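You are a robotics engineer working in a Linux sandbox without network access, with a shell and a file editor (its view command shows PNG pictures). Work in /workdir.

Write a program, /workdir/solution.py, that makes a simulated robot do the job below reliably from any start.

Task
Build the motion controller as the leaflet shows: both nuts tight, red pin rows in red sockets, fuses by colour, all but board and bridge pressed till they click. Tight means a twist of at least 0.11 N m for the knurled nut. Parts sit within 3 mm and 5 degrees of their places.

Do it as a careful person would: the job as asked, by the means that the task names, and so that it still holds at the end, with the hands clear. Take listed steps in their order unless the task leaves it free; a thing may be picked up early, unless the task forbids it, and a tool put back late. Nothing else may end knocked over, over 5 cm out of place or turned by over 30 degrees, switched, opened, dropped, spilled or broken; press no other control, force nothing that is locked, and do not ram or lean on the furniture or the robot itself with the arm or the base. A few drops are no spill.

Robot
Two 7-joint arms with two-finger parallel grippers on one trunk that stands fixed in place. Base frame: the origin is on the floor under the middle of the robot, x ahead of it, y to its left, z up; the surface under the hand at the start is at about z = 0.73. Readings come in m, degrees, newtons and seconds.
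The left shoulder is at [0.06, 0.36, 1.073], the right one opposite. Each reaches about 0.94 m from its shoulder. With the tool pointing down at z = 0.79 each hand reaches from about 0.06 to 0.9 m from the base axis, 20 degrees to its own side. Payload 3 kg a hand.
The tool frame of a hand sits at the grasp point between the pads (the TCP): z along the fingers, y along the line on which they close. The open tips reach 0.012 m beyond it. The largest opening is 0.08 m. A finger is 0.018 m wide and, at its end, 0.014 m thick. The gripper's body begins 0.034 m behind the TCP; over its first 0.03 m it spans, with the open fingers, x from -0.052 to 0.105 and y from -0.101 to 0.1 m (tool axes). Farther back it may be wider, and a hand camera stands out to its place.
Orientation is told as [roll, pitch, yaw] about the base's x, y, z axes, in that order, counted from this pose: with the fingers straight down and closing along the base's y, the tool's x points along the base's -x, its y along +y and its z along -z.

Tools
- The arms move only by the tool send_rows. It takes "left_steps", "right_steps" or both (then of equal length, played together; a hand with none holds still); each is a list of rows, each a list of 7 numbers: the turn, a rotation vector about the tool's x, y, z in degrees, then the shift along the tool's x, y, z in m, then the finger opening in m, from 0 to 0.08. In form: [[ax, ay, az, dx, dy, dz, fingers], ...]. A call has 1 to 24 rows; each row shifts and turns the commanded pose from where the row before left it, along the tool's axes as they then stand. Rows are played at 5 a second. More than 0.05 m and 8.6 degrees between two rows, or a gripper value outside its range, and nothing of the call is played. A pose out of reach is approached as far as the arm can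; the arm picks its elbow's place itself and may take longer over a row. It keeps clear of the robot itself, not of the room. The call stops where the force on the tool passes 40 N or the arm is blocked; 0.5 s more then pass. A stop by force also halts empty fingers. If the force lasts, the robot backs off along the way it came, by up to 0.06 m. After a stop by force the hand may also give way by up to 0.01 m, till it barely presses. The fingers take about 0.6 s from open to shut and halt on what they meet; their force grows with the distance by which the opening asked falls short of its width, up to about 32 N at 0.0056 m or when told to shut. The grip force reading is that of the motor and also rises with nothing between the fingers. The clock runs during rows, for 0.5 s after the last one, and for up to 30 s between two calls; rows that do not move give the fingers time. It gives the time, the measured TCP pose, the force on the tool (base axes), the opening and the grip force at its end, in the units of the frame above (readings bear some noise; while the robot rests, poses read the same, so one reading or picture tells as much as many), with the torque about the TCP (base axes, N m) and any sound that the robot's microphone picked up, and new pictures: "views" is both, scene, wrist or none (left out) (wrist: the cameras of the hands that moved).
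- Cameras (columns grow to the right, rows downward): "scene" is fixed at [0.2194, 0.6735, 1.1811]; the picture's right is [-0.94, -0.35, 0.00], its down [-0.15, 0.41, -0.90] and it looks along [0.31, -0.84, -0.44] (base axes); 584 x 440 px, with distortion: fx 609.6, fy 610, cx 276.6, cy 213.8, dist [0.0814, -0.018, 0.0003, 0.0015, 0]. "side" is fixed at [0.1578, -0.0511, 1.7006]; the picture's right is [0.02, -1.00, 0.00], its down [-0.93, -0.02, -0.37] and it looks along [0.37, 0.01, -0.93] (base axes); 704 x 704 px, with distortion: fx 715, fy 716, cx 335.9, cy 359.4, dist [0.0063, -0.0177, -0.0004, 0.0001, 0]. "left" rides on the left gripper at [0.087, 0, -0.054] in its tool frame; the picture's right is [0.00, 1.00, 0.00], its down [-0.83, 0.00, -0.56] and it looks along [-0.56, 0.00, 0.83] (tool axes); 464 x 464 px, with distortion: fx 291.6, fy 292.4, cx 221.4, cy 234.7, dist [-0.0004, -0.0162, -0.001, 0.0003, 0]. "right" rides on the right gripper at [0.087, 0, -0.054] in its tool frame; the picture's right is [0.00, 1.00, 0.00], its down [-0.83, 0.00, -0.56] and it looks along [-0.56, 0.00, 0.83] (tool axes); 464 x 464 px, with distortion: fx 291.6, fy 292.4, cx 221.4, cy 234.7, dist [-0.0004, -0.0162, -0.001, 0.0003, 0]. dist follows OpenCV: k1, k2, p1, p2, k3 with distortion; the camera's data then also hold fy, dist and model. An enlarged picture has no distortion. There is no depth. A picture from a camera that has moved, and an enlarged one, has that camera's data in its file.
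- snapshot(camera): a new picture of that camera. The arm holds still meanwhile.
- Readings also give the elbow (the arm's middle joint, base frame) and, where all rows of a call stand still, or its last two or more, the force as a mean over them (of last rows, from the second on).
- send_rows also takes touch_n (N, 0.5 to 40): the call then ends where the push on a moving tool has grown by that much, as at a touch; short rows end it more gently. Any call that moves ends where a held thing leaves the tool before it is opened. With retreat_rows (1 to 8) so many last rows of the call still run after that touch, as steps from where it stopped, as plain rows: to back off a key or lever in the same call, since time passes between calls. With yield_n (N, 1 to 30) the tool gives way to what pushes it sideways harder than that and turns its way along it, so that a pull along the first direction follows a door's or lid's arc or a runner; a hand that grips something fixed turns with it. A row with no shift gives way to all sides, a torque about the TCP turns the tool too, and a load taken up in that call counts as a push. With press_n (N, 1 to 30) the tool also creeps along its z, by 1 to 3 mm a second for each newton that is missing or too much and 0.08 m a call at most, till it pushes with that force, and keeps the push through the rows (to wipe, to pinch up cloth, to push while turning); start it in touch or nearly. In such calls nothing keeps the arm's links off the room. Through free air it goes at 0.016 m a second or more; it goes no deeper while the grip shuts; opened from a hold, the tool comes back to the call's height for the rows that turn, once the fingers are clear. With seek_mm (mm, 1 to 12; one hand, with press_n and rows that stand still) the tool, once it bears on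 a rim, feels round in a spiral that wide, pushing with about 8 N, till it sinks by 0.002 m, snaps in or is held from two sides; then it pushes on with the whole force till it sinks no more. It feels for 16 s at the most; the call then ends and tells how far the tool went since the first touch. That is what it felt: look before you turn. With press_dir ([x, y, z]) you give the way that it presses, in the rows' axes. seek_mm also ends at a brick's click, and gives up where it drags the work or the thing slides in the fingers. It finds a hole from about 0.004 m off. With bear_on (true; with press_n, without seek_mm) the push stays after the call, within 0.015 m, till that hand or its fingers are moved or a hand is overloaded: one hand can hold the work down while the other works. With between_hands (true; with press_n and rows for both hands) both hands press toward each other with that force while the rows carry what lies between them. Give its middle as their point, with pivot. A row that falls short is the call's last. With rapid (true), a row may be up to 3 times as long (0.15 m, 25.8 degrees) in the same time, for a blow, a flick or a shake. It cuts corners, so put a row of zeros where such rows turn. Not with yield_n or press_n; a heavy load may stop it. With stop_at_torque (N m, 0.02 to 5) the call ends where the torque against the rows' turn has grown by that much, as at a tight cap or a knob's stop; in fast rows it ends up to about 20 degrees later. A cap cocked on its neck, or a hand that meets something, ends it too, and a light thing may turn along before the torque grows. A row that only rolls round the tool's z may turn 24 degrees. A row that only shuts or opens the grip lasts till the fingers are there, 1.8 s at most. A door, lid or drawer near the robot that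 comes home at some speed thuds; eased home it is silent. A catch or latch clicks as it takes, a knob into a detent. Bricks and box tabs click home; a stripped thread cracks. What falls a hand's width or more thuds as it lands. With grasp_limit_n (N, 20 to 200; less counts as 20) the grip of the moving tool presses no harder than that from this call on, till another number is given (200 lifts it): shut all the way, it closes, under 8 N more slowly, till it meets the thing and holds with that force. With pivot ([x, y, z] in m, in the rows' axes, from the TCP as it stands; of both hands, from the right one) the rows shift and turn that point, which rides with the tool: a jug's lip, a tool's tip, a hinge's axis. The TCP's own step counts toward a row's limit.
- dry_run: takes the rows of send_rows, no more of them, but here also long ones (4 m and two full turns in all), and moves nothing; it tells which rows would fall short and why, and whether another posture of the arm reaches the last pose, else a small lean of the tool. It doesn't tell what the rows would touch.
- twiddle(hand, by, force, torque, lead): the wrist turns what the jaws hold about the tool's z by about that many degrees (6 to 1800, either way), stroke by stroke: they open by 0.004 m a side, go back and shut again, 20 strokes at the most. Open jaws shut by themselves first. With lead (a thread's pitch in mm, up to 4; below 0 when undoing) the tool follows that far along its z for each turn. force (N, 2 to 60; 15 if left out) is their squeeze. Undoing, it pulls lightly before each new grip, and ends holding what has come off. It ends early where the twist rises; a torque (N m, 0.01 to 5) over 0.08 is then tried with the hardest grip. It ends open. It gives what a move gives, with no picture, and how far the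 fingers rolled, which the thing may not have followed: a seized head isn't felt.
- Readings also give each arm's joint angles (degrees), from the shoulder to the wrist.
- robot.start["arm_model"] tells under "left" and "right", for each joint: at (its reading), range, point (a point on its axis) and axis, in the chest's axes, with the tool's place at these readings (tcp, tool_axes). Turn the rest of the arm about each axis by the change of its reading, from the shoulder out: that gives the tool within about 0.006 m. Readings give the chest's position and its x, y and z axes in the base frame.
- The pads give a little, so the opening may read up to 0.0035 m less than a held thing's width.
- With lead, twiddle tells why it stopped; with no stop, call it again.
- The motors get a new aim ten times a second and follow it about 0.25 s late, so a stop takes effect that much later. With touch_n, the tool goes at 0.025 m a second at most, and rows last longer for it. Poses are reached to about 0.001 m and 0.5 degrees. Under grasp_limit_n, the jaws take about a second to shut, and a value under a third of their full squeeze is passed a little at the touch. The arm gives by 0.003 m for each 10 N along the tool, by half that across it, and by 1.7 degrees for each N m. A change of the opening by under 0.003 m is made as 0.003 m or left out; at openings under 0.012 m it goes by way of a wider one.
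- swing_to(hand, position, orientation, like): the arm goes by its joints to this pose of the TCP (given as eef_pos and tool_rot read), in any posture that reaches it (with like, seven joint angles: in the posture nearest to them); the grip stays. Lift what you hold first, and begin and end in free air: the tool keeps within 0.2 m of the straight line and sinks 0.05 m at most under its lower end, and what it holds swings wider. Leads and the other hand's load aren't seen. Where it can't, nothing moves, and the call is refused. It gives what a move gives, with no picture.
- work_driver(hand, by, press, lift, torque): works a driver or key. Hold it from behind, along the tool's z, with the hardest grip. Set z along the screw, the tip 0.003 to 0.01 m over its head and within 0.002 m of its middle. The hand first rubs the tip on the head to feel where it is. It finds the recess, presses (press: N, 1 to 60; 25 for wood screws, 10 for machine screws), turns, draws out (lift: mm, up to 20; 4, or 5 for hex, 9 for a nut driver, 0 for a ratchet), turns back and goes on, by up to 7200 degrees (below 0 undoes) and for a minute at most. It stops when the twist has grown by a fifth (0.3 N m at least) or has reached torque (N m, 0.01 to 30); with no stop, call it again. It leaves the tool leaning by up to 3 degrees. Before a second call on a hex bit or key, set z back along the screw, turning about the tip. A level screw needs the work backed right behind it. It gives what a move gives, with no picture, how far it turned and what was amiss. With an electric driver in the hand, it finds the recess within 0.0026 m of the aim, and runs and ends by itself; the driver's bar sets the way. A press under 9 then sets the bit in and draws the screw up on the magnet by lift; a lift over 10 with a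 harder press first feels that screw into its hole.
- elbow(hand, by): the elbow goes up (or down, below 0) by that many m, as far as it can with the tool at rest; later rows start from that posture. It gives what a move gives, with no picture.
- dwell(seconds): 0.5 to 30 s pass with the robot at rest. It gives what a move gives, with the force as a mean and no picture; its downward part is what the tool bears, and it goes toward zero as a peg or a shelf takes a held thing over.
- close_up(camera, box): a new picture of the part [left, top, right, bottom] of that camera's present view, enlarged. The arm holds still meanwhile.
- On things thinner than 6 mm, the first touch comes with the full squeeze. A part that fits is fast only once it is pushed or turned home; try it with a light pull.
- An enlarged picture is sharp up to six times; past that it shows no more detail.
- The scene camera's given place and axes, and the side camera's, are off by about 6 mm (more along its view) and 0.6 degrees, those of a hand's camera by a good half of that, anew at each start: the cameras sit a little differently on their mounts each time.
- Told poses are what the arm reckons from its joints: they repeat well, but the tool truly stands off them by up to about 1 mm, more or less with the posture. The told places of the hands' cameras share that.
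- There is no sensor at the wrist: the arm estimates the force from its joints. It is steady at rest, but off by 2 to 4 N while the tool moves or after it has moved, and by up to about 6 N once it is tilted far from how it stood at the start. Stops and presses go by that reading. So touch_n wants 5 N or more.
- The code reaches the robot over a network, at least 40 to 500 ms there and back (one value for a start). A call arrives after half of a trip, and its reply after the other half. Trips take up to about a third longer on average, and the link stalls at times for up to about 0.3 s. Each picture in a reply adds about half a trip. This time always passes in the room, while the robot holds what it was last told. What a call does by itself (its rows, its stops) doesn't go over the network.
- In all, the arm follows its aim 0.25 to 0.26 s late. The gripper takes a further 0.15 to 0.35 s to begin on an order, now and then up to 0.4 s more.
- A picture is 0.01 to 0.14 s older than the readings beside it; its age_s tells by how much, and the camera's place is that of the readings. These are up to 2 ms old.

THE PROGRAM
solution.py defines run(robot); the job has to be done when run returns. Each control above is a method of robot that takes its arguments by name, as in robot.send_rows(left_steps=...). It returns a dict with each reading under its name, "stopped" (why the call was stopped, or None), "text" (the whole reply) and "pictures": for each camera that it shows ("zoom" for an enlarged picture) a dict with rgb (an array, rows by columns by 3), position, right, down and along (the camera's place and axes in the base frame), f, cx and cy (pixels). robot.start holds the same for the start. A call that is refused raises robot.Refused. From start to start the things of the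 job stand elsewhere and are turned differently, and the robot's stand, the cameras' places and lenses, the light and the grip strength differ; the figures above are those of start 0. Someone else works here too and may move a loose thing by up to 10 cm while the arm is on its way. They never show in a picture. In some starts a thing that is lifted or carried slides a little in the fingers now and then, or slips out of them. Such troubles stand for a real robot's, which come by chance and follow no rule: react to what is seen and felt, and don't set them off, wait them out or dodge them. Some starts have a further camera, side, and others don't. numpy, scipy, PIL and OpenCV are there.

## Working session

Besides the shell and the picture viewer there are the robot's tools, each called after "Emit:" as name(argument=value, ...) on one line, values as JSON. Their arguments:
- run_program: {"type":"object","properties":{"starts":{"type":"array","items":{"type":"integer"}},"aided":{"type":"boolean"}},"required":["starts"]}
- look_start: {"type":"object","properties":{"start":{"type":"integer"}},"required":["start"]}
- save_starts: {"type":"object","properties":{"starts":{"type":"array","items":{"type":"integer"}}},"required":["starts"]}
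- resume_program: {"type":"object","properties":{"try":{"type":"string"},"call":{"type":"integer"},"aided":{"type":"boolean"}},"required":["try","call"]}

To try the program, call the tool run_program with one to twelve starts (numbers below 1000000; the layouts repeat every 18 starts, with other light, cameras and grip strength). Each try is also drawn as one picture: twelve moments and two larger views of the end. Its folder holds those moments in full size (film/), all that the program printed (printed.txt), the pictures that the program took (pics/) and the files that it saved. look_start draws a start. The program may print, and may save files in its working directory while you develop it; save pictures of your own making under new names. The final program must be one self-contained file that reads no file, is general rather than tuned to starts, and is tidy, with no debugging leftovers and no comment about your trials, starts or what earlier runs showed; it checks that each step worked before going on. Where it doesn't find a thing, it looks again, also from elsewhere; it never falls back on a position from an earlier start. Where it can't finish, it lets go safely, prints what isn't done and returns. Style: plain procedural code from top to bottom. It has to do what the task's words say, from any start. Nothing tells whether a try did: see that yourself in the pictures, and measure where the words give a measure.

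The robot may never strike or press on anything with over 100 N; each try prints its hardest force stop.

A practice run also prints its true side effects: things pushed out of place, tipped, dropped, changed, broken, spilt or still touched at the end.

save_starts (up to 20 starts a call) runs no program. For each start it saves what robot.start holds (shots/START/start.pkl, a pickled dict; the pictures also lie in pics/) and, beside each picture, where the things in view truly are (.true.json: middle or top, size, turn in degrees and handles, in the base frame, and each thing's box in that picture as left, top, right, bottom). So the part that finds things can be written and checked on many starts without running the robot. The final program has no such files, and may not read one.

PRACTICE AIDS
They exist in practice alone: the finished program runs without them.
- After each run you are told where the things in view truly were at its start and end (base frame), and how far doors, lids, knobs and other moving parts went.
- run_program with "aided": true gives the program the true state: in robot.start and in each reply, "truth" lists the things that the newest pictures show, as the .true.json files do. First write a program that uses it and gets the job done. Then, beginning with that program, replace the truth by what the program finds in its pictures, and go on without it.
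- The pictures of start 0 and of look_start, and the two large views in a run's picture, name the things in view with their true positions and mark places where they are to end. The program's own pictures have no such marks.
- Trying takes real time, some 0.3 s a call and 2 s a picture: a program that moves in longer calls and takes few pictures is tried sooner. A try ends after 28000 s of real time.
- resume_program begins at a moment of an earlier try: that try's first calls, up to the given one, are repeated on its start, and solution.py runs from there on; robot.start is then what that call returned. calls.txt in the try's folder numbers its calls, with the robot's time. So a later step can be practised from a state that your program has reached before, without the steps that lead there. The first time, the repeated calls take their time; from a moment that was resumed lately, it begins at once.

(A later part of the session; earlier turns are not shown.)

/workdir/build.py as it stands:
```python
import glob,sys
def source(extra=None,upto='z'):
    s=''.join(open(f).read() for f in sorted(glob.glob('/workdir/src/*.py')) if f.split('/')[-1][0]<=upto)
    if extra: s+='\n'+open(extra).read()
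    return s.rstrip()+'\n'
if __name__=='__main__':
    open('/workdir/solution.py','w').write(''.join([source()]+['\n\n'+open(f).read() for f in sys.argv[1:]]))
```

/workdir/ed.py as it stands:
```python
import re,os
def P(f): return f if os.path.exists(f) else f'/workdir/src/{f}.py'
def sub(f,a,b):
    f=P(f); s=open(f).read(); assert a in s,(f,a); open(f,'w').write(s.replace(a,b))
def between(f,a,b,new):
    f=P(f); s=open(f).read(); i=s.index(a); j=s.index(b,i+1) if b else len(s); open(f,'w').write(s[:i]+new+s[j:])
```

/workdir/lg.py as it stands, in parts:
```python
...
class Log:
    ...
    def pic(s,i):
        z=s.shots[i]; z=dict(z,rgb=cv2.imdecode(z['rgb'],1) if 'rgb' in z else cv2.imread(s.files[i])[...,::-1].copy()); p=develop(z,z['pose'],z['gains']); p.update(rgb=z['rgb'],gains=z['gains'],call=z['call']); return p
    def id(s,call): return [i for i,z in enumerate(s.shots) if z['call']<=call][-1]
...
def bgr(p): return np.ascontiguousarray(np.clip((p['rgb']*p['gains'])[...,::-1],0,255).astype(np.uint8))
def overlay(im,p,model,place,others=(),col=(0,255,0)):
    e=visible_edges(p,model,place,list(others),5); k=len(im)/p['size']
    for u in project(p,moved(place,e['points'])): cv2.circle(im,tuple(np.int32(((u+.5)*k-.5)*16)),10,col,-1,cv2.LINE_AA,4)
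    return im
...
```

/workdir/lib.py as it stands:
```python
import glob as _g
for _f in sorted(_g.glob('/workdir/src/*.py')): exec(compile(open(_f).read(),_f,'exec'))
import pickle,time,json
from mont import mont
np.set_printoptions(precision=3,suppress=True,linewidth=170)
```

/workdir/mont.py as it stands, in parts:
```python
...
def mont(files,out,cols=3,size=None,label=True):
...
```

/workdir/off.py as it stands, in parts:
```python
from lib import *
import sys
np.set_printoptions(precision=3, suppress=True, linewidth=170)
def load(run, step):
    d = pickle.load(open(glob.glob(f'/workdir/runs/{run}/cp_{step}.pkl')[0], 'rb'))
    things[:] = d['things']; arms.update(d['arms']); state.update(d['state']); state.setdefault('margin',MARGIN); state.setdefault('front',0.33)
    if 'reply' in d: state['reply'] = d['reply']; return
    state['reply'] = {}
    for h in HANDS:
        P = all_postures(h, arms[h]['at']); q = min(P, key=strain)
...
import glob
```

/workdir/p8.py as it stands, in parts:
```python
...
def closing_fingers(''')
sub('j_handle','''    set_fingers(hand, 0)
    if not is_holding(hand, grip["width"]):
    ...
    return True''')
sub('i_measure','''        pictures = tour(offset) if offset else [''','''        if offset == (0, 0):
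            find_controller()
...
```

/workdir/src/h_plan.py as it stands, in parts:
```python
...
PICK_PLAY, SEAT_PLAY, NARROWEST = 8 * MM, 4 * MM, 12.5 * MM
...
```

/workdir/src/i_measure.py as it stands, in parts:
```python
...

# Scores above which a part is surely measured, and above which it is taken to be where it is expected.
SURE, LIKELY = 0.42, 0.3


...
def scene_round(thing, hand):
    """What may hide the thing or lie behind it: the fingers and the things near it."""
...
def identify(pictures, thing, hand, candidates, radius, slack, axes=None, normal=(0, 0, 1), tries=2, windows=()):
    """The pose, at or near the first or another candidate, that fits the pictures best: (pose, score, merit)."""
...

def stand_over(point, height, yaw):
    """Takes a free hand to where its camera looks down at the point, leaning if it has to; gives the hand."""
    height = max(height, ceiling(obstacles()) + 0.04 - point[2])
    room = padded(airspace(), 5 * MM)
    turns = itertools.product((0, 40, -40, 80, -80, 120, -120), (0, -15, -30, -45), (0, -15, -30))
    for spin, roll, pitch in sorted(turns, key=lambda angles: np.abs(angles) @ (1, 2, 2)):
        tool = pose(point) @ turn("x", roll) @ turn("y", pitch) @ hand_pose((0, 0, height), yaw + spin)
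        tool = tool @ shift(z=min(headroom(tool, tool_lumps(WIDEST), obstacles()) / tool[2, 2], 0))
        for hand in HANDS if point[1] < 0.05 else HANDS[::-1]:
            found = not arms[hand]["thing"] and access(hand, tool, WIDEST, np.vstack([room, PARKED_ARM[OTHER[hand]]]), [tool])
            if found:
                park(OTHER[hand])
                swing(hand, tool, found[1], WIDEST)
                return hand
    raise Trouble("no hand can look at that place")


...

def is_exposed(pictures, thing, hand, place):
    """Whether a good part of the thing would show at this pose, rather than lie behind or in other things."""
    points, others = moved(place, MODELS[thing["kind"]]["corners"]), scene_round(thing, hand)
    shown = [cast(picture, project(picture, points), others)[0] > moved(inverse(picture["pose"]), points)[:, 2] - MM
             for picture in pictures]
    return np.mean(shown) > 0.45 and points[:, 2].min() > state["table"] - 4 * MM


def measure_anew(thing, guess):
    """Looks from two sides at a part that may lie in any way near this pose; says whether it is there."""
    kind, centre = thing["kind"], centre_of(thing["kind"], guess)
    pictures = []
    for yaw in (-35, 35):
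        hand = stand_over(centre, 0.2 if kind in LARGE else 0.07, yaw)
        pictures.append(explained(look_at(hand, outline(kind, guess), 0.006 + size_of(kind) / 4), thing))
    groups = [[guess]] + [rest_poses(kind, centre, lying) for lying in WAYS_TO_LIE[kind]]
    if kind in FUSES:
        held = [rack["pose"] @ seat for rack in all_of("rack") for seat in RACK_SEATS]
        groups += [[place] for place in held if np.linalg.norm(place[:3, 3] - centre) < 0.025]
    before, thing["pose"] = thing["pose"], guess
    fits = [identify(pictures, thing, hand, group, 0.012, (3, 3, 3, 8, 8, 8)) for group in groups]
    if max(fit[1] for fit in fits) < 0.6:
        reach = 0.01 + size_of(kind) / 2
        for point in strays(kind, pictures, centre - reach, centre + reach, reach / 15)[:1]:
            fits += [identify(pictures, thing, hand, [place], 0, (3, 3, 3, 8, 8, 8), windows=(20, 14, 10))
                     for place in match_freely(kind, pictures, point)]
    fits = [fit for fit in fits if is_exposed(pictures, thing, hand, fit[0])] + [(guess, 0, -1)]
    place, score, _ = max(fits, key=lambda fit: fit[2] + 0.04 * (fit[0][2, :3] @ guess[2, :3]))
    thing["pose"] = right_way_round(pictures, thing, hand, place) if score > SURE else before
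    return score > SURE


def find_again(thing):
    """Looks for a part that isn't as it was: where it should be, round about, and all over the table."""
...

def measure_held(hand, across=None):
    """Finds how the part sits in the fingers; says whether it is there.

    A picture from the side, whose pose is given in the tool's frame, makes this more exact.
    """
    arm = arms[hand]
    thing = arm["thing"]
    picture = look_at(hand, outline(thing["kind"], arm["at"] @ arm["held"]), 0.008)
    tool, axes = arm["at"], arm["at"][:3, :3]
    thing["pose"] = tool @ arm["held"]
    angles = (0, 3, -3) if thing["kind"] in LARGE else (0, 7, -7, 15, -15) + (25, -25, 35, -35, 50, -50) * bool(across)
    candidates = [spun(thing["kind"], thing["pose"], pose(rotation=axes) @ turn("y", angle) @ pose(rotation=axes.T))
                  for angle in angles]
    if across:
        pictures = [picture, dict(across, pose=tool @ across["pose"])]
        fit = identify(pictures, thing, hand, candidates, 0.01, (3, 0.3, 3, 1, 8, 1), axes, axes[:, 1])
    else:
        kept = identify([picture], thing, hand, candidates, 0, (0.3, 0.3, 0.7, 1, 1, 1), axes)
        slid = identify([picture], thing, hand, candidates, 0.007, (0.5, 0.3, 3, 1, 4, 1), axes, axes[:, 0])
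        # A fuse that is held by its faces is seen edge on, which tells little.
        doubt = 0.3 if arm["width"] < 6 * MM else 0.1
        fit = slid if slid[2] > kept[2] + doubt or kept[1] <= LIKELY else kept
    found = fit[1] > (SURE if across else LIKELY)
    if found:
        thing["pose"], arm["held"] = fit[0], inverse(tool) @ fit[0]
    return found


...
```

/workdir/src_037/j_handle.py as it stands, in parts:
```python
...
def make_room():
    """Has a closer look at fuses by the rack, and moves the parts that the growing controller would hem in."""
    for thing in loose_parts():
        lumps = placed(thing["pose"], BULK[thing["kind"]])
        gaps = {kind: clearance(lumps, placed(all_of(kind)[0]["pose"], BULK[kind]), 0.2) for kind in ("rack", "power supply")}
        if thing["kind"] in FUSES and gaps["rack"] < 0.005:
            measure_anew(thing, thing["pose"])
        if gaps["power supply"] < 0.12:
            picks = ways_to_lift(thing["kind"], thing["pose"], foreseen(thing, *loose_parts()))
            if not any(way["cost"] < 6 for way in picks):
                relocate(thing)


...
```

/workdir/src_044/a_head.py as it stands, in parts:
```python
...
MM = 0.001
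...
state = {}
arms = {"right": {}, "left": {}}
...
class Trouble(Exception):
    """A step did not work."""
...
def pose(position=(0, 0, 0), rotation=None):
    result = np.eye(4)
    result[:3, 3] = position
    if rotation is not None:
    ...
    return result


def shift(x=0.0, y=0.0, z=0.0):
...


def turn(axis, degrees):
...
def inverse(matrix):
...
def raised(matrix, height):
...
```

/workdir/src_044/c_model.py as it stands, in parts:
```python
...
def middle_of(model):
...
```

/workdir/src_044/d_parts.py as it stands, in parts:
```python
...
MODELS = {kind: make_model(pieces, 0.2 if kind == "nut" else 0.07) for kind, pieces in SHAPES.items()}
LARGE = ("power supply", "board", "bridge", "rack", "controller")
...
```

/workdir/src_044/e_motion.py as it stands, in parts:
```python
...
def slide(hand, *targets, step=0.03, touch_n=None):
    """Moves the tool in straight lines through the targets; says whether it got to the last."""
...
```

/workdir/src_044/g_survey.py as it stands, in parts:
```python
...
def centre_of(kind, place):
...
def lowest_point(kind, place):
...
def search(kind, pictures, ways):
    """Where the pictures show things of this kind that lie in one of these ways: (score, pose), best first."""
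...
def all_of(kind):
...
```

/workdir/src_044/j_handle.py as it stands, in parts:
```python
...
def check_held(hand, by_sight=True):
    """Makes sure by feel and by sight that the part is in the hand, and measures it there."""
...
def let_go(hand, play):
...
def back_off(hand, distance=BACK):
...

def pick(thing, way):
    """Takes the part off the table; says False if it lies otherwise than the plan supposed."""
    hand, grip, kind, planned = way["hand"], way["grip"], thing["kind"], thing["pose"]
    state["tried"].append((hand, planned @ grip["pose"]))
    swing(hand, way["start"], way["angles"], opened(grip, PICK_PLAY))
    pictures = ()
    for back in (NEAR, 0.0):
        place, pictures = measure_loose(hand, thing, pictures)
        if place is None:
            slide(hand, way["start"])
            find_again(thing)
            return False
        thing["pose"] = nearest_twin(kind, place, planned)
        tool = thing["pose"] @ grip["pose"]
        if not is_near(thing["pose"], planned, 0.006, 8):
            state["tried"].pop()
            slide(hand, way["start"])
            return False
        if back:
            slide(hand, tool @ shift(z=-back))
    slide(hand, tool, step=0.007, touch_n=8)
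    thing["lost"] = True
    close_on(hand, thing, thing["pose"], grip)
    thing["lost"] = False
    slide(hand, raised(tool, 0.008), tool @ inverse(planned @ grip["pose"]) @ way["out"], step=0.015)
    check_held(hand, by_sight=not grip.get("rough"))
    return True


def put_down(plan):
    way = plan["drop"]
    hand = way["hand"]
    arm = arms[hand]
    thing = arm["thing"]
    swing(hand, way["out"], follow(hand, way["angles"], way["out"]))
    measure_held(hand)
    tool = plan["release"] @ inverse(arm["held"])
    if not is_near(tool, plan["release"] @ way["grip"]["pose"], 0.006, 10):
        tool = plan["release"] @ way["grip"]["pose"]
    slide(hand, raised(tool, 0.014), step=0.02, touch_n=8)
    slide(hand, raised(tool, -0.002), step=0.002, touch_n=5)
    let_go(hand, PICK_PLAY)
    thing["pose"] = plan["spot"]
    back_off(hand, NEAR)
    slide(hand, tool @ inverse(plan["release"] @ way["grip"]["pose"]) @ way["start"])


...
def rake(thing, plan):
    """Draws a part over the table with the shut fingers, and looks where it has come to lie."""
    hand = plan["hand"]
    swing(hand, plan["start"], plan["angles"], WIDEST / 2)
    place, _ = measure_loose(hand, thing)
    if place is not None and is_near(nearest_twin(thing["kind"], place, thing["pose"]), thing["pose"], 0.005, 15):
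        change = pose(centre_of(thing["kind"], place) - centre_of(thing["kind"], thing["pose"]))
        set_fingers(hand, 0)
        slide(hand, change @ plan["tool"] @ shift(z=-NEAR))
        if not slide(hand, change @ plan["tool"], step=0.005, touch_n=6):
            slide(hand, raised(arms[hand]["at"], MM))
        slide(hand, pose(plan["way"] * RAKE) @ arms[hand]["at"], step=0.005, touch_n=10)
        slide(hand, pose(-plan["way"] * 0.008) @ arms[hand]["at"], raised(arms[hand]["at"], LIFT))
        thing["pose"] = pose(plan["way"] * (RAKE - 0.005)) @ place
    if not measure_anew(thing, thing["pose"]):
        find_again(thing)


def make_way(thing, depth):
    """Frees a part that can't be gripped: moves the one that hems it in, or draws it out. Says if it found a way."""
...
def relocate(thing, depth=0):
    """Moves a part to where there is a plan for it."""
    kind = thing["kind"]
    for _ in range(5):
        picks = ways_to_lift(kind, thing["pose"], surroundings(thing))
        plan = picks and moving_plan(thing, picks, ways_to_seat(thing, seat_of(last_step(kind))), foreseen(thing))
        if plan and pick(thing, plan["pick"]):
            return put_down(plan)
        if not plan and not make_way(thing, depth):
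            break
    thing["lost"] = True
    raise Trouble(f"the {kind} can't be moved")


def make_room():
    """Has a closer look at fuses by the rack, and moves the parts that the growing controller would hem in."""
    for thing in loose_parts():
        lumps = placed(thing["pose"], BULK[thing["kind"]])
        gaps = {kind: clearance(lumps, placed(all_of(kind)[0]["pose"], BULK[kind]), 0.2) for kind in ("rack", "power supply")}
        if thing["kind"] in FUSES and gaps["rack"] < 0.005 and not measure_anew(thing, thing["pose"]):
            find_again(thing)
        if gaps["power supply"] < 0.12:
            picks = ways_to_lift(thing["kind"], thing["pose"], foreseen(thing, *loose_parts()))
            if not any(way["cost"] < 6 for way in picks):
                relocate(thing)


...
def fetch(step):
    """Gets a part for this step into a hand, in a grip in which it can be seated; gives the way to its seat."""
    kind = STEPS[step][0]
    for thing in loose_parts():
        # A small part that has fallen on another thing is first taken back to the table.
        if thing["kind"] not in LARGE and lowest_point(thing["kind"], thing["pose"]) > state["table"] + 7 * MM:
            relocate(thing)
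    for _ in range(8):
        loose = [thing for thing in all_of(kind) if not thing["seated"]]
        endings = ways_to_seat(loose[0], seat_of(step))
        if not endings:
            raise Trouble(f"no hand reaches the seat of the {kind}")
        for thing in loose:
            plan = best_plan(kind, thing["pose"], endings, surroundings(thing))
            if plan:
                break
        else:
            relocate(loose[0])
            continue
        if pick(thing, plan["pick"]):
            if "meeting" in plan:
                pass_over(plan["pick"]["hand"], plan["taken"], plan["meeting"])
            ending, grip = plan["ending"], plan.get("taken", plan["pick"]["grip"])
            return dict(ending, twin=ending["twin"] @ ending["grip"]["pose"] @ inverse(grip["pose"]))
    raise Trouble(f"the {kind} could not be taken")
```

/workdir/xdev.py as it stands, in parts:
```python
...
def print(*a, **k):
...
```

View /workdir/v/a.jpg

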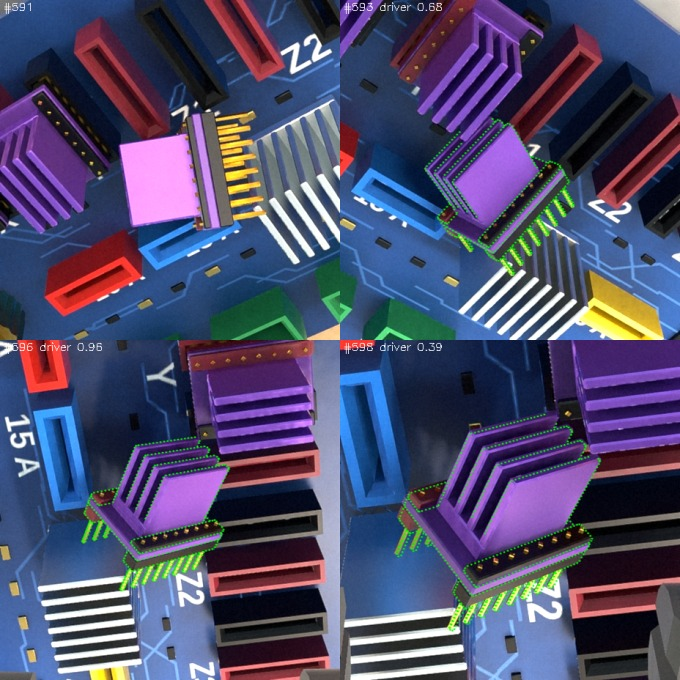

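```bash
cd /workdir && export OMP_NUM_THREADS=1; python3 - <<'E'
import re,glob,collections,numpy as np
D=collections.defaultdict(list)
for f in glob.glob('runs/03[3-9]_start*/trace.txt')+glob.glob('runs/04*_start*/trace.txt'):
    k=None;n=0
    for l in open(f):
        m=re.search(r' pick (.*?) at .* up (\S+)',l)
        if m: k=m[1].split()[-1];n=0
        m=re.search(r'measure_loose .*\] (\S+)',l)
        if m and k: D[k,min(n,1)].append(float(m[1])); n+=1
for k in sorted(D): print(k,len(D[k]),np.percentile(D[k],[0,5,15,50,90]).round(2))
E
python3 - <<'E'
from ed import *
sub('i_measure','''    if max(fit[1] for fit in fits) < 0.6:
''','''    if max(fit[1] for fit in fits) < CLEAR:
''')
sub('i_measure','''    fits = [fit for fit in fits if is_exposed(''','''    fits += [identify(pictures, thing, hand, [place], 0, (3, 3, 3, 8, 8, 8), windows=(20, 14, 10))
             for place in turned_over(kind, max(fits, key=lambda fit: fit[2])[0])]
    fits = [fit for fit in fits if is_exposed(''')
sub('i_measure','''def is_exposed(''','''def turned_over(kind, place):
    """Poses that fill about the same room, with the part the other way up."""
    middle = middle_of(MODELS[kind])
    return [place @ pose(middle + (0, 0, height * MM)) @ turn(axis, 180) @ pose(-middle)
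            for axis in "xy" for height in (-4, 0, 4) if kind not in LARGE]


def is_exposed(''')
sub('i_measure','''# Scores above which a part is surely measured, and above which it is taken to be where it is expected.
SURE, LIKELY = 0.42, 0.3
''','''# Scores above which no other way of lying need be tried, a part is surely measured, and it is taken to be
# where it is expected.
CLEAR, SURE, LIKELY = 0.75, 0.42, 0.3
''')
E
cat > n6.py <<'E'
from lg import *
import off,time
np.set_printoptions(precision=2, suppress=True, linewidth=170)
# offline measure_anew on logged pictures
def test(run,cp,call,kind):
    L=Log(run); off.load(run,cp); i=L.id(call); pics=[L.pic(i-1),L.pic(i)]
    f=[f for f in L.fits if f['call']==pics[1]['call'] and f['kind']==kind][0]
    thing=min([t for t in all_of(kind) if not t['seated']],key=lambda t:(not t['lost'],np.linalg.norm(t['pose'][:3,3]-f['start'][:3,3])))
    for a in arms.values(): a['thing']=None; a['at']=shift(z=2)
    G=measure_anew.__globals__; it=iter(pics); G['stand_over']=lambda *a:'right'; G['look_at']=lambda *a:next(it)
    t=time.time(); ok=measure_anew(thing,f['start']); b=thing['pose']; print(run,call,kind,ok,centre_of(kind,b)*1000,b[2,:3],'%.0fs'%(time.time()-t))
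    return [overlay(cv2.resize(bgr(p),(250,250),interpolation=cv2.INTER_AREA),p,MODELS[kind],b,scene_round(thing,'right')) for p in pics]
ims=[]
for a in sys.argv[1:]:
    run,cp,call,kind=a.split(':'); ims+=test(run,cp,int(call),kind.replace('_',' '))
mont(ims,'v/a.jpg',4,250)
E
grep -B8 "#370 t=660 cpu=35" runs/046_start6/trace.txt | cut -c1-100 | tail -7;  python3 n6.py 046_start6:r71:127:nut 046_start6:r314:370:nut 046_start6:r499:513:driver 046_start6:r579:593:driver
```

```text
('block', 0) 42 [0.79 0.82 0.92 0.99 1.  ]
('block', 1) 42 [0.49 0.56 0.59 0.68 0.9 ]
('board', 0) 14 [0.8  0.81 0.84 0.86 0.93]
('board', 1) 14 [0.78 0.79 0.82 0.87 0.91]
('bridge', 0) 12 [0.84 0.86 0.88 0.9  0.94]
('bridge', 1) 12 [0.78 0.79 0.81 0.83 0.88]
('driver', 0) 89 [0.73 0.78 0.81 0.86 0.92]
('driver', 1) 90 [0.18 0.52 0.56 0.68 0.86]
('fan', 0) 22 [0.36 0.6  0.68 0.9  0.98]
('fan', 1) 21 [0.4  0.41 0.47 0.69 0.84]
('fuse', 0) 88 [0.4  0.6  0.76 0.88 0.96]
('fuse', 1) 87 [0.15 0.43 0.56 0.65 0.8 ]
('nut', 0) 44 [0.29 0.58 0.81 0.9  0.95]
('nut', 1) 44 [0.18 0.41 0.61 0.84 0.9 ]
('post', 0) 23 [0.62 0.63 0.68 0.75 0.9 ]
('post', 1) 23 [0.52 0.52 0.58 0.71 0.86]
('radio', 0) 18 [0.27 0.48 0.59 0.76 0.84]
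('radio', 1) 17 [0.41 0.42 0.48 0.61 0.8 ]
#365 t=651 cpu=34 measure_anew nut at [0.5679, -0.169, 0.73] up 1.00
  #370 measure_anew right [ 0.4 -0.3 -1.5 -0.1  0.4  1.3] 0.77
  #370 measure_anew right [  0.   0. -45.   0.   0.   0.] 0.00
  #370 measure_anew right [ -2.7  -5.3 -39.6 -52.   26.5   0. ] 0.00
  #370 measure_anew right [ -4.9   4.9 -36.2  63.6  63.6   0. ] 0.00
  #370 measure_anew right [  0.   0. -31.   0. 180.   0.] 0.00
#370 t=660 cpu=35 relocate nut at [0.567, -0.1883, 0.7735] up 1.00
046_start6 127 nut True [ 590.28 -322.82  779.93] [ 0.  0. -1.] 4s
046_start6 370 nut True [ 567.07 -188.32  780.53] [-0.01 -0.    1.  ] 1s
046_start6 513 driver True [ 530.97 -262.51  788.54] [-0.    0.01  1.  ] 10s
046_start6 593 driver True [ 549.68 -267.59  786.56] [ 0.77 -0.62  0.14] 11s
```

View /workdir/v/a.jpg

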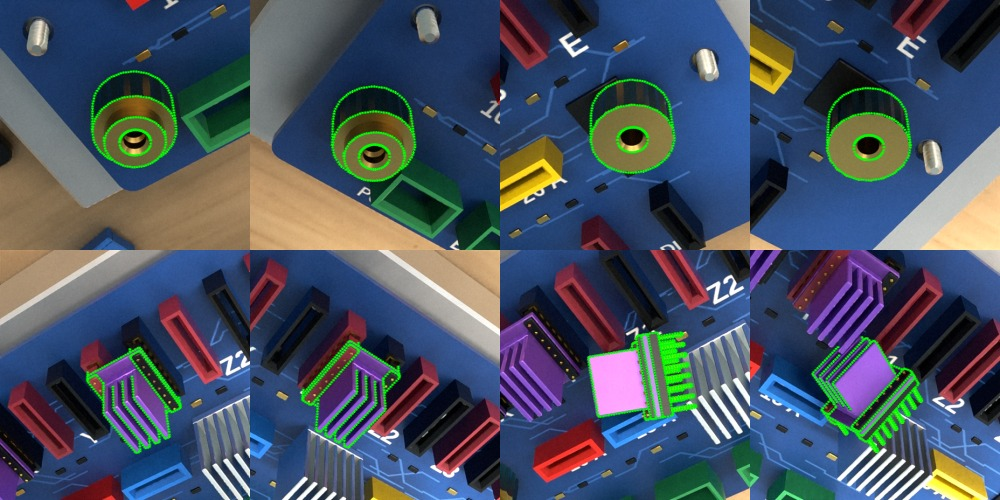

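```bash
cd /workdir && export OMP_NUM_THREADS=1; python3 - <<'E'
from ed import *
sub('j_handle','''    slide(hand, raised(tool, 0.008), tool @ inverse(planned @ grip["pose"]) @ way["out"], step=0.015)
    check_held(hand, by_sight=not grip.get("rough"))
''','''    # A part that lies among other things may catch on them.
    slide(hand, raised(tool, 0.008), tool @ inverse(planned @ grip["pose"]) @ way["out"], step=0.015,
          touch_n=12 if grip.get("rough") or is_perched(thing) else None)
    if state["reply"]["stopped"] and arms[hand]["at"][2, 3] < tool[2, 3] + 0.015:
        let_go(hand, SEAT_PLAY)
        back_off(hand)
        thing["lost"] = True
        raise Trouble(f"the {kind} is caught")
    check_held(hand, by_sight=not grip.get("rough"))
''')
sub('j_handle','''def pick(thing, way):''','''def is_perched(thing):
    """Whether a loose part lies on another thing."""
    return lowest_point(thing["kind"], thing["pose"]) > state["table"] + 7 * MM


def pick(thing, way):''')
sub('j_handle','''        # A small part that has fallen on another thing is first taken back to the table.
        if thing["kind"] not in LARGE and lowest_point(thing["kind"], thing["pose"]) > state["table"] + 7 * MM:
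''','''        # A small part that has fallen on another thing is first taken back to the table.
        if thing["kind"] not in LARGE and is_perched(thing):
''')
sub('j_handle','''    if not measure_anew(thing, thing["pose"]):
        find_again(thing)


def make_way''','''    look_again(thing)


def make_way''')
sub('j_handle','''            return put_down(plan)
''','''            put_down(plan)
            return look_again(thing)
''')
sub('j_handle','''gaps["rack"] < 0.005 and not measure_anew(thing, thing["pose"]):
            find_again(thing)
''','''gaps["rack"] < 0.005:
            look_again(thing)
''')
sub('i_measure','''def measure_held(''','''def look_again(thing):
    """Finds out how a part has come to lie."""
    if not measure_anew(thing, thing["pose"]):
        find_again(thing)


def measure_held(''')
E
cat xrun.py; cat mk.sh; sed -n 1,207p src/g_survey.py | sed -n 24,207p
```

```text
import traceback
def _trace(name, show):
    f = globals()[name]
    def g(*a, **k):
        print('#%d t=%.0f cpu=%.0f %s %s' % (DEV['calls'], state['reply']['time_s'], time.process_time(), name, show(*a)), flush=True)
        try: return f(*a, **k)
        except Trouble as t:
            print('#%d TROUBLE in %s: %s' % (DEV['calls'], name, t), flush=True); raise
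    globals()[name] = g
def _where(t): return '%s at %s up %.2f' % (t['kind'], t['pose'][:3, 3].round(4).tolist(), t['pose'][2, 2])
_trace('pick', lambda t, w: _where(t) + ' %s cost %.1f w %.1f' % (w['hand'], w['cost'], w['grip']['width'] / MM))
_trace('put_down', lambda p: str(p['spot'][:3, 3].round(3).tolist()))
_trace('pass_over', lambda g, *a: g)
_trace('relocate', lambda t, *a: _where(t))
_trace('rake', lambda t, p: _where(t))
_trace('find_again', lambda t: _where(t))
_trace('measure_anew', lambda t, g: _where(t))
_trace('look_across', lambda h: h)
_trace('find_controller', lambda: '')
_trace('enter', lambda s, w: '%d %s %s' % (s, STEPS[s][0], w['hand']))
_trace('press_on_top', lambda h, t: t['kind'])
_trace('tighten', lambda *a: '')
_height_over = height_over
def height_over(hand, tool):
    h = _height_over(hand, tool); print('  #%d height %.1f off %s F %s gap %.1f' % (DEV['calls'], h / MM, ((arms[hand]['at'] - tool)[:2, 3] / MM).round(1), reading(hand, 'force').round(1), reading(hand, 'finger_gap') / MM)); return h
_tight = is_tight
def is_tight(*a):
    at = arms[a[0]]['at']; t = _tight(*a); print('  #%d tight %s' % (DEV['calls'], t), delta(at, arms[a[0]]['at'])); return t
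_sj = swing_joints
def swing_joints(hand, place, angles, splits=2):
    if splits == 1: print('  #%d SPLIT' % DEV['calls'], hand, posture(hand).round(0).tolist(), angles.round(0).tolist(), posture(OTHER[hand]).round(0).tolist())
    return _sj(hand, place, angles, splits)
_co = close_on
def close_on(hand, *a):
    _co(hand, *a); print('  #%d closed gap %.1f grip %.1f' % (DEV['calls'], reading(hand, 'finger_gap') / MM, reading(hand, 'grasp_force')))
_height_seen = height_seen
def height_seen(*a):
    h = _height_seen(*a); print('  height seen', None if h is None else round(h / MM, 2)); return h

_recover = recover
def recover():
    if any(a['thing'] for a in arms.values()) or any(t['lost'] for t in things): checkpoint('r%d' % DEV['calls'])
    return _recover()
_trace('lay_down', lambda h: h)

def run(robot):
    first = -3
    if RESUME:
        restore(robot, RESUME[0]); first = RESUME[1]
    else:
        begin(Proxy(robot))
    DEV['log'] = True
    try:
        for step in range(first, min(LAST, len(STEPS))):
            if step < 0: persist((survey, find_controller, make_room)[step + 3])
            else: persist(carry_out, step)
            if step == -3: DEV['fits'].clear()
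            checkpoint(str(step + 1))
        print("The motion controller is built.")
    except Trouble as trouble:
        print(f"Stopped: {trouble}."); checkpoint('stop')
    except Exception:
        print(traceback.format_exc()); checkpoint('stop'); return
    finish()
    clear_hands()
#!/bin/bash
# mk.sh [RUN_startS CHECKPOINT [LAST [FIRST]]]: dev build
cd /workdir
if [ -n "$1" ] && [ "$1" != "-" ]; then
  d=runs/$1; echo "RESUME = ('/workdir/$d/cp_$2.pkl', ${4:-$2}); LAST = ${3:-99}" > xcfg.py
  grep "CHECKPOINT $2 " $d/trace.txt
else echo "RESUME = None; LAST = ${3:-99}" > xcfg.py; fi
python3 build.py xdev.py xcfg.py xrun.py
def size_of(kind):
    return np.linalg.norm(MODELS[kind]["high"].max(0) - MODELS[kind]["low"].min(0))


def cover(pictures, points, margin):
    """Takes what the points enclose, with a margin, out of the search in these pictures."""
    for picture in pictures:
        depth = moved(inverse(picture["pose"]), points)[:, 2]
        if depth.min() > 0.01:
            hull = cv2.convexHull(np.int32(np.clip(project(picture, points), -9999, 9999)))
            cv2.fillConvexPoly(picture["open"], hull, 0)
            cv2.polylines(picture["open"], [hull], True, 0, 1 + int(2 * margin * picture["f"] / depth.mean()))


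def values_at(picture, plane, points):
    """The plane's values where the picture shows the points, and 0 elsewhere."""
    u, v = np.moveaxis(np.rint(project(picture, points)).astype(int), -1, 0)
    shown = (np.minimum(u, v) >= 0) & (np.maximum(u, v) < len(plane))
    return plane[v * shown, u * shown] * shown


def shown_share(picture, kind, place):
    return values_at(picture, picture["open"], outline(kind, place)).mean()


def table_shows(pictures, colour, xs, ys):
    """Where on a grid in the table's plane any of the pictures has this colour."""
    points = np.stack(np.meshgrid(xs, ys, [state["table"]], indexing="ij"), -1)[:, :, 0]
    return np.max([values_at(picture, picture["shares"][COLOURS.index(colour)] * picture["open"], points)
                   for picture in pictures], 0) > 127


def find_wall(pictures):
    """The wall beside the table's right edge, as a lump."""
    xs, ys = np.arange(0.42, 0.8, 0.02), np.arange(-0.9, -0.3, 0.002)
    edge = ys[ndimage.minimum_filter1d(table_shows(pictures, "wood", xs, ys), 9, origin=-4).argmax(1)]
    first, second = np.triu_indices(len(xs), 5)
    slope = np.median((edge[first] - edge[second]) / (xs[first] - xs[second]))
    foot = shift(0, np.median(edge - slope * xs)) @ turn("z", np.degrees(np.arctan(slope)))
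    return placed(foot, lump((-500, -300, 0), (1500, -6, 2000)))


def find_leaflets(pictures):
    """What stands at the back of the table, as a row of lumps that lean like the leaflets."""
    xs, ys = np.arange(0.56, 1.1, 0.002), np.arange(-0.7, 0.7, 0.01)
    wood = table_shows(pictures, "wood", xs, ys).T
    begins = (table_shows(pictures, "grey", xs, ys).T & ~ndimage.maximum_filter1d(wood, 3, origin=-1)
              & (ndimage.uniform_filter1d(np.float32(wood), 41, origin=-20) < 0.3))
    feet = ndimage.median_filter(np.where(begins.any(1), xs[begins.argmax(1)], xs[-1]), 9)
    feet = ndimage.grey_opening(feet, 11)
    return np.vstack([placed(shift(x, y, state["table"]) @ turn("y", 25.9), lump((0, -10, 0), (120, 10, 310), 3))
                      for x, y in zip(feet, ys)])


def patches(kind, pictures):
    """The middles of the patches that have the colour and about the size of this kind of thing."""
    found, size = [], size_of(kind)
    height = np.ptp(moved(LYING.get(kind, np.eye(4)), MODELS[kind]["corners"])[:, 2])
    for picture in pictures:
        whole = np.array([(0, 0), (picture["size"],) * 2])
        mask = np.uint8(evidence(picture, COLOURS.index(KINDS[kind][1]), *whole) > 0.1)
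        mask = cv2.morphologyEx(mask, cv2.MORPH_CLOSE, np.ones((5, 5), np.uint8))
        _, _, boxes, middles = cv2.connectedComponentsWithStats(mask)
        for box, middle in zip(boxes[1:], middles[1:]):
            point = on_level(picture, middle, state["table"] + 0.65 * height)
            scale = moved(inverse(picture["pose"]), point)[2] / picture["f"]
            share = np.sqrt(box[4]) * scale / size
            if share > 0.1 and box[2:4].max() * scale < 2.5 * size:
                found.append((-abs(share - 0.5), point))
    found = [point for _, point in sorted(found, key=lambda patch: -patch[0])]
    return [point for index, point in enumerate(found)
            if all(np.linalg.norm(point - earlier) > size / 4 for earlier in found[:index])]


def judge(kind, place, pictures, rim):
    """How well all the pictures that look there bear out a part at this pose."""
    size = size_of(kind)
    scores = [(shown_share(picture, kind, place), picture) for picture in pictures]
    scores = [(shown ** 2 * picture["f"], best_matches(picture, MODELS[kind], [place], 0.004 + size / 30, rim=rim))
              for shown, picture in scores if shown > (0.2 if size > 0.1 else 0.7)]
    scores = np.array([(weight, matches[0][1]) for weight, matches in scores] + [(30, 0)])
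    return np.average(scores[:, 1], weights=scores[:, 0])


def search(kind, pictures, ways):
    """Where the pictures show things of this kind that lie in one of these ways: (score, pose), best first."""
    found, size, model = [], size_of(kind), MODELS[kind]
    vivid = KINDS[kind][1] not in ("grey", "black")
    rim = 0 if vivid else min(size / 9, 0.006)
    for point in patches(kind, pictures)[:8 if size > 0.2 else 30]:
        poses = [place for lying in ways for place in rest_poses(kind, point, lying)]
        picture = max(pictures, key=lambda view: shown_share(view, kind, poses[0]) ** 3 * view["f"]
                      - 100 * np.linalg.norm(view["pose"][:3, 3] - point))
        for _, _, place in best_matches(picture, model, poses, size / 2, detail=90 if size > 0.1 else 36, rim=rim)[:1]:
            place, edges = fit_pose([picture], model, place, (size * 50, size * 50, 0.3, 0.3, 0.3, 5))
            colours = judge(kind, place, pictures, rim)
            found.append((np.sqrt(max(colours, 0) * max(edges - 0.25, 0.3 * vivid)), place))
    found.sort(key=lambda match: -match[0])
    centres = np.array([centre_of(kind, place) for _, place in found])
    return [match for index, match in enumerate(found)
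            if (np.linalg.norm((centres[:index] - centres[index])[:, :2], axis=1) > 0.015).all()]


def overview(hand):
    """The camera's whole picture and two enlarged ones, with the robot itself left out of the search."""
    size = arms[hand]["lens"]["size"]
    part = int(0.58 * size)
    pictures = [take_picture(hand, box) for box in ((0, 0, size, size), (0, 0, part, part), (size - part, 0, size, part))]
    pictures[0]["open"][int(0.96 * size):] = 0
    fingers = placed(arms[hand]["at"], finger_lumps(float(reading(hand, "finger_gap"))))
    for lumps in np.split(fingers, 2) + list(present_arm(OTHER[hand])[:, None]):
        cover(pictures, corners_of(lumps), 0.002)
    return pictures


def tour(offset):
    """Pictures of the whole table; the offset gives other points of view."""
    pictures = []
    for hand, columns in (("right", (-0.36, -0.10)), ("left", (0.18,))):
        park(OTHER[hand])
        rows = [(0.39, 20), (0.55, 0)]
        for y in columns:
            for x, pitch in rows:
                swing(hand, viewpoint((x + offset[0], y + offset[1], 1.13), 0, pitch))
                if arms[hand]["mount"] is MOUNT:
                    calibrate(hand)
                pictures += overview(hand)
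            rows.reverse()
    return pictures


def cover_room(pictures):
    """Leaves the floor, the wall and the leaflets out of the search."""
    for picture in pictures:
        points = on_level(picture, np.indices(picture["open"].shape).T, state["table"])
        wall = state["wall"][0]
        beyond = ((points - wall[:3]) @ wall[3:12].reshape(3, 3))[..., 1] < wall[13] + 0.006
        picture["open"][beyond | (points[..., 0] < 0.2)] = 0
    for one in state["leaflets"]:
        cover(pictures, corners_of(one[None]), 0.003)


def cover_things(pictures, *skipped):
    for thing in things:
        if all(thing is not one for one in skipped):
            cover(pictures, moved(thing["pose"], MODELS[thing["kind"]]["corners"]), 0.003)


def all_of(kind):
    return [thing for thing in things if thing["kind"] == kind]


def take_stock(pictures, kinds):
    """Adds the things of these kinds that are not yet known."""
    for kind in kinds:
        missing = KINDS[kind][0] - len(all_of(kind))
        for score, place in search(kind, pictures, [LYING.get(kind, np.eye(4))])[:missing] if missing else ():
            if score > 0.22:
                things.append(dict(kind=kind, pose=place, seated=False, lost=False))
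                cover(pictures, moved(place, MODELS[kind]["corners"]), 0.003)


def survey():
    """Finds the wall, the leaflets and all the parts; looks again from elsewhere while any are missing."""
    for hand in HANDS:
        if arms[hand]["at"][2, 3] < 1.03:
            slide(hand, raised(arms[hand]["at"], 1.04 - arms[hand]["at"][2, 3]))
    for offset in ((0, 0), (0.03, 0.07), (-0.02, -0.05)):
        pictures = tour(offset)
        state.update(wall=find_wall(pictures), leaflets=np.zeros((0, 16)))
        cover_room(pictures)
        cover_things(pictures)
        take_stock(pictures, ("board", "power supply"))
        state["leaflets"] = find_leaflets(pictures)
        state["room"] = np.vstack([TABLE, state["wall"], state["leaflets"]])
        cover_room(pictures)
        take_stock(pictures, KINDS)
        missing = [kind for kind, (count, _) in KINDS.items() if len(all_of(kind)) < count]
        if not missing:
            state["front"] = corners_of(obstacles()[len(state["room"]):])[:, 0].min()
            return
    raise Trouble("not found: " + ", ".join(missing))
```

```bash
cd /workdir && python3 - <<'E'
from ed import *
sub('xrun.py','''print("The motion controller is built.")''','''print("The motion controller is built.", state['undone'] or '')''')
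E
./mk.sh; python3 -c "import ast;ast.parse(open('solution.py').read())"
```

```text
(no output)
```

Emit:
run_program(starts=[25,26,28,29])

```text
start 25: the program ran to its end; ended at 1884 s after 958 calls; force stops 2, the hardest at 40 N; side effects: none; picture: runs/047_start25/film.png
truly, at the start (base frame, m): power supply middle [0.498, -0.194, 0.755], turned -88.0 degrees; control board middle [0.546, 0.16, 0.742], turned 11.0 degrees; fan bridge middle [0.388, -0.148, 0.736], turned -89.0 degrees; stepper driver middle [0.432, 0.011, 0.737], turned 159.0 degrees; stepper driver middle [0.629, -0.234, 0.737], turned 5.0 degrees; stepper driver middle [0.332, -0.115, 0.737], turned 178.0 degrees; stepper driver middle [0.365, 0.001, 0.737], turned 118.0 degrees; stepper driver middle [0.621, -0.061, 0.737], turned 22.0 degrees; stepper driver middle [0.631, -0.173, 0.737], turned 80.0 degrees; radio module middle [0.507, -0.49, 0.738], turned -53.0 degrees; ten amp fuse middle [0.596, -0.462, 0.734], turned 89.0 degrees; fifteen amp fuse middle [0.649, -0.311, 0.733], turned -112.0 degrees; twenty amp fuse middle [0.595, -0.38, 0.735], turned -175.0 degrees; terminal block middle [0.61, -0.119, 0.736], turned -37.0 degrees; terminal block middle [0.651, -0.406, 0.736], turned 36.0 degrees; terminal block middle [0.355, -0.4, 0.736], turned -11.0 degrees
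truly, at the end (base frame, m): power supply middle [0.496, -0.196, 0.755], turned -87.0 degrees; control board middle [0.499, -0.196, 0.782], turned -87.0 degrees; fan bridge middle [0.529, -0.194, 0.819], turned -87.0 degrees; stepper driver middle [0.526, -0.134, 0.787], turned -87.0 degrees; stepper driver middle [0.532, -0.23, 0.787], turned -87.0 degrees; stepper driver middle [0.53, -0.206, 0.787], turned -87.0 degrees; stepper driver middle [0.528, -0.158, 0.787], turned -87.0 degrees; stepper driver middle [0.529, -0.182, 0.787], turned -87.0 degrees; stepper driver middle [0.533, -0.254, 0.787], turned -86.0 degrees; radio module middle [0.464, -0.242, 0.783], turned -87.0 degrees; ten amp fuse middle [0.492, -0.146, 0.785], turned 93.0 degrees; fifteen amp fuse middle [0.493, -0.17, 0.785], turned 93.0 degrees; twenty amp fuse middle [0.496, -0.226, 0.785], turned 93.0 degrees; terminal block middle [0.458, -0.169, 0.785], turned -87.0 degrees; terminal block middle [0.457, -0.142, 0.785], turned -87.0 degrees; terminal block middle [0.46, -0.196, 0.785], turned -87.0 degrees
#55 That did not work: the board has left the hand.
#837 That did not work: the post has left the hand.
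#957 The motion controller is built.

start 26: the program ran to its end; ended at 1688 s after 876 calls; force stops 0; side effects: none; picture: runs/047_start26/film.png
truly, at the start (base frame, m): power supply middle [0.549, -0.115, 0.755], turned -87.0 degrees; control board middle [0.62, 0.145, 0.742], turned -63.0 degrees; fan bridge middle [0.439, -0.143, 0.736], turned -89.0 degrees; stepper driver middle [0.505, 0.058, 0.737], turned 102.0 degrees; stepper driver middle [0.456, 0.035, 0.737], turned -132.0 degrees; stepper driver middle [0.398, 0.02, 0.737], turned 96.0 degrees; stepper driver middle [0.68, -0.048, 0.737], turned 164.0 degrees; stepper driver middle [0.702, -0.001, 0.737], turned -144.0 degrees; stepper driver middle [0.441, -0.288, 0.737], turned 93.0 degrees; radio module middle [0.509, -0.326, 0.738], turned 99.0 degrees; ten amp fuse middle [0.607, -0.444, 0.733], turned -12.0 degrees; fifteen amp fuse middle [0.682, -0.21, 0.733], turned 177.0 degrees; twenty amp fuse middle [0.702, -0.355, 0.733], turned -60.0 degrees; terminal block middle [0.691, -0.287, 0.736], turned -176.0 degrees; terminal block middle [0.621, -0.493, 0.736], turned 12.0 degrees; terminal block middle [0.656, -0.134, 0.736], turned 76.0 degrees
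truly, at the end (base frame, m): power supply middle [0.548, -0.116, 0.755], turned -86.0 degrees; control board middle [0.552, -0.116, 0.782], turned -86.0 degrees; fan bridge middle [0.581, -0.114, 0.819], turned -86.0 degrees; stepper driver middle [0.585, -0.15, 0.787], turned -86.0 degrees; stepper driver middle [0.582, -0.102, 0.787], turned -86.0 degrees; stepper driver middle [0.583, -0.126, 0.787], turned -86.0 degrees; stepper driver middle [0.58, -0.078, 0.787], turned -86.0 degrees; stepper driver middle [0.579, -0.054, 0.787], turned -86.0 degrees; stepper driver middle [0.586, -0.174, 0.787], turned -86.0 degrees; radio module middle [0.518, -0.162, 0.783], turned -87.0 degrees; ten amp fuse middle [0.544, -0.066, 0.785], turned 93.0 degrees; fifteen amp fuse middle [0.546, -0.09, 0.785], turned 94.0 degrees; twenty amp fuse middle [0.55, -0.146, 0.785], turned 93.0 degrees; terminal block middle [0.513, -0.116, 0.785], turned -86.0 degrees; terminal block middle [0.509, -0.062, 0.785], turned -87.0 degrees; terminal block middle [0.511, -0.089, 0.785], turned -86.0 degrees
#873 The motion controller is built.

start 28: the program ran to its end; ended at 2065 s after 1144 calls; force stops 0; side effects: none; picture: runs/047_start28/film.png
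truly, at the start (base frame, m): power supply middle [0.733, -0.127, 0.755], turned -89.0 degrees; control board middle [0.746, 0.138, 0.742], turned 95.0 degrees; fan bridge middle [0.486, -0.19, 0.736], turned 101.0 degrees; stepper driver middle [0.528, 0.071, 0.737], turned 54.0 degrees; stepper driver middle [0.601, 0.033, 0.737], turned 51.0 degrees; stepper driver middle [0.562, -0.032, 0.737], turned 88.0 degrees; stepper driver middle [0.48, 0.146, 0.737], turned -129.0 degrees; stepper driver middle [0.549, 0.128, 0.737], turned -97.0 degrees; stepper driver middle [0.473, 0.224, 0.737], turned 82.0 degrees; radio module middle [0.647, -0.412, 0.738], turned -28.0 degrees; ten amp fuse middle [0.764, -0.462, 0.733], turned 35.0 degrees; fifteen amp fuse middle [0.665, -0.344, 0.733], turned 12.0 degrees; twenty amp fuse middle [0.788, -0.34, 0.733], turned 99.0 degrees; terminal block middle [0.492, -0.395, 0.736], turned 91.0 degrees; terminal block middle [0.639, -0.208, 0.736], turned -116.0 degrees; terminal block middle [0.628, -0.124, 0.736], turned -121.0 degrees
truly, at the end (base frame, m): power supply middle [0.729, -0.127, 0.755], turned -89.0 degrees; control board middle [0.732, -0.127, 0.782], turned -89.0 degrees; fan bridge middle [0.762, -0.126, 0.819], turned 92.0 degrees; stepper driver middle [0.763, -0.138, 0.787], turned -88.0 degrees; stepper driver middle [0.763, -0.114, 0.787], turned -89.0 degrees; stepper driver middle [0.761, -0.066, 0.787], turned -89.0 degrees; stepper driver middle [0.762, -0.09, 0.787], turned -88.0 degrees; stepper driver middle [0.764, -0.162, 0.787], turned -89.0 degrees; stepper driver middle [0.765, -0.186, 0.787], turned -89.0 degrees; radio module middle [0.696, -0.172, 0.783], turned -89.0 degrees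; ten amp fuse middle [0.727, -0.077, 0.785], turned -88.0 degrees; fifteen amp fuse middle [0.727, -0.101, 0.785], turned -89.0 degrees; twenty amp fuse middle [0.729, -0.157, 0.785], turned -90.0 degrees; terminal block middle [0.692, -0.072, 0.785], turned -89.0 degrees; terminal block middle [0.693, -0.126, 0.785], turned -88.0 degrees; terminal block middle [0.692, -0.099, 0.785], turned -88.0 degrees
#471 That did not work: the blue fuse has left the hand.
#598 That did not work: the left arm was stopped on its way: stopped (left hand): the held thing left the tool; the
#664 That did not work: the right arm was stopped on its way: stopped (right hand): the held thing left the tool; t
#686 That did not work: the yellow fuse has left the hand.
#729 That did not work: the right arm was stopped on its way: stopped (right hand): the held thing left the tool; t
#1063 That did not work: the fan has left the hand.
#1141 The motion controller is built.

start 29: the program ran to its end; ended at 1460 s after 873 calls; force stops 1, the hardest at 40 N; side effects: none; picture: runs/047_start29/film.png
truly, at the start (base frame, m): power supply middle [0.489, -0.106, 0.755], turned -13.0 degrees; control board middle [0.459, 0.089, 0.742], turned -84.0 degrees; fan bridge middle [0.33, -0.126, 0.736], turned -89.0 degrees; stepper driver middle [0.56, 0.058, 0.737], turned 91.0 degrees; stepper driver middle [0.319, 0.113, 0.737], turned 129.0 degrees; stepper driver middle [0.276, -0.115, 0.737], turned -9.0 degrees; stepper driver middle [0.297, 0.166, 0.737], turned -108.0 degrees; stepper driver middle [0.362, 0.179, 0.737], turned -145.0 degrees; stepper driver middle [0.484, 0.251, 0.737], turned 172.0 degrees; radio module middle [0.297, -0.326, 0.738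], turned -42.0 degrees; ten amp fuse middle [0.598, -0.408, 0.733], turned -44.0 degrees; fifteen amp fuse middle [0.545, -0.244, 0.733], turned -75.0 degrees; twenty amp fuse middle [0.517, -0.378, 0.734], turned -78.0 degrees; terminal block middle [0.38, -0.422, 0.736], turned 153.0 degrees; terminal block middle [0.373, -0.473, 0.736], turned 73.0 degrees; terminal block middle [0.341, -0.306, 0.736], turned 177.0 degrees
truly, at the end (base frame, m): power supply middle [0.489, -0.107, 0.755], turned -13.0 degrees; control board middle [0.489, -0.104, 0.782], turned -13.0 degrees; fan bridge middle [0.497, -0.074, 0.819], turned 167.0 degrees; stepper driver middle [0.461, -0.066, 0.787], turned -13.0 degrees; stepper driver middle [0.531, -0.082, 0.787], turned -13.0 degrees; stepper driver middle [0.438, -0.06, 0.787], turned -13.0 degrees; stepper driver middle [0.485, -0.071, 0.787], turned -13.0 degrees; stepper driver middle [0.508, -0.076, 0.787], turned -13.0 degrees; stepper driver middle [0.555, -0.087, 0.787], turned -13.0 degrees; radio module middle [0.524, -0.15, 0.783], turned -13.0 degrees; ten amp fuse middle [0.44, -0.097, 0.785], turned 167.0 degrees; fifteen amp fuse middle [0.463, -0.102, 0.785], turned 168.0 degrees; twenty amp fuse middle [0.518, -0.115, 0.785], turned -12.0 degrees; terminal block middle [0.452, -0.135, 0.785], turned -13.0 degrees; terminal block middle [0.426, -0.129, 0.785], turned -13.0 degrees; terminal block middle [0.479, -0.142, 0.785], turned -13.0 degrees
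#870 The motion controller is built.
```

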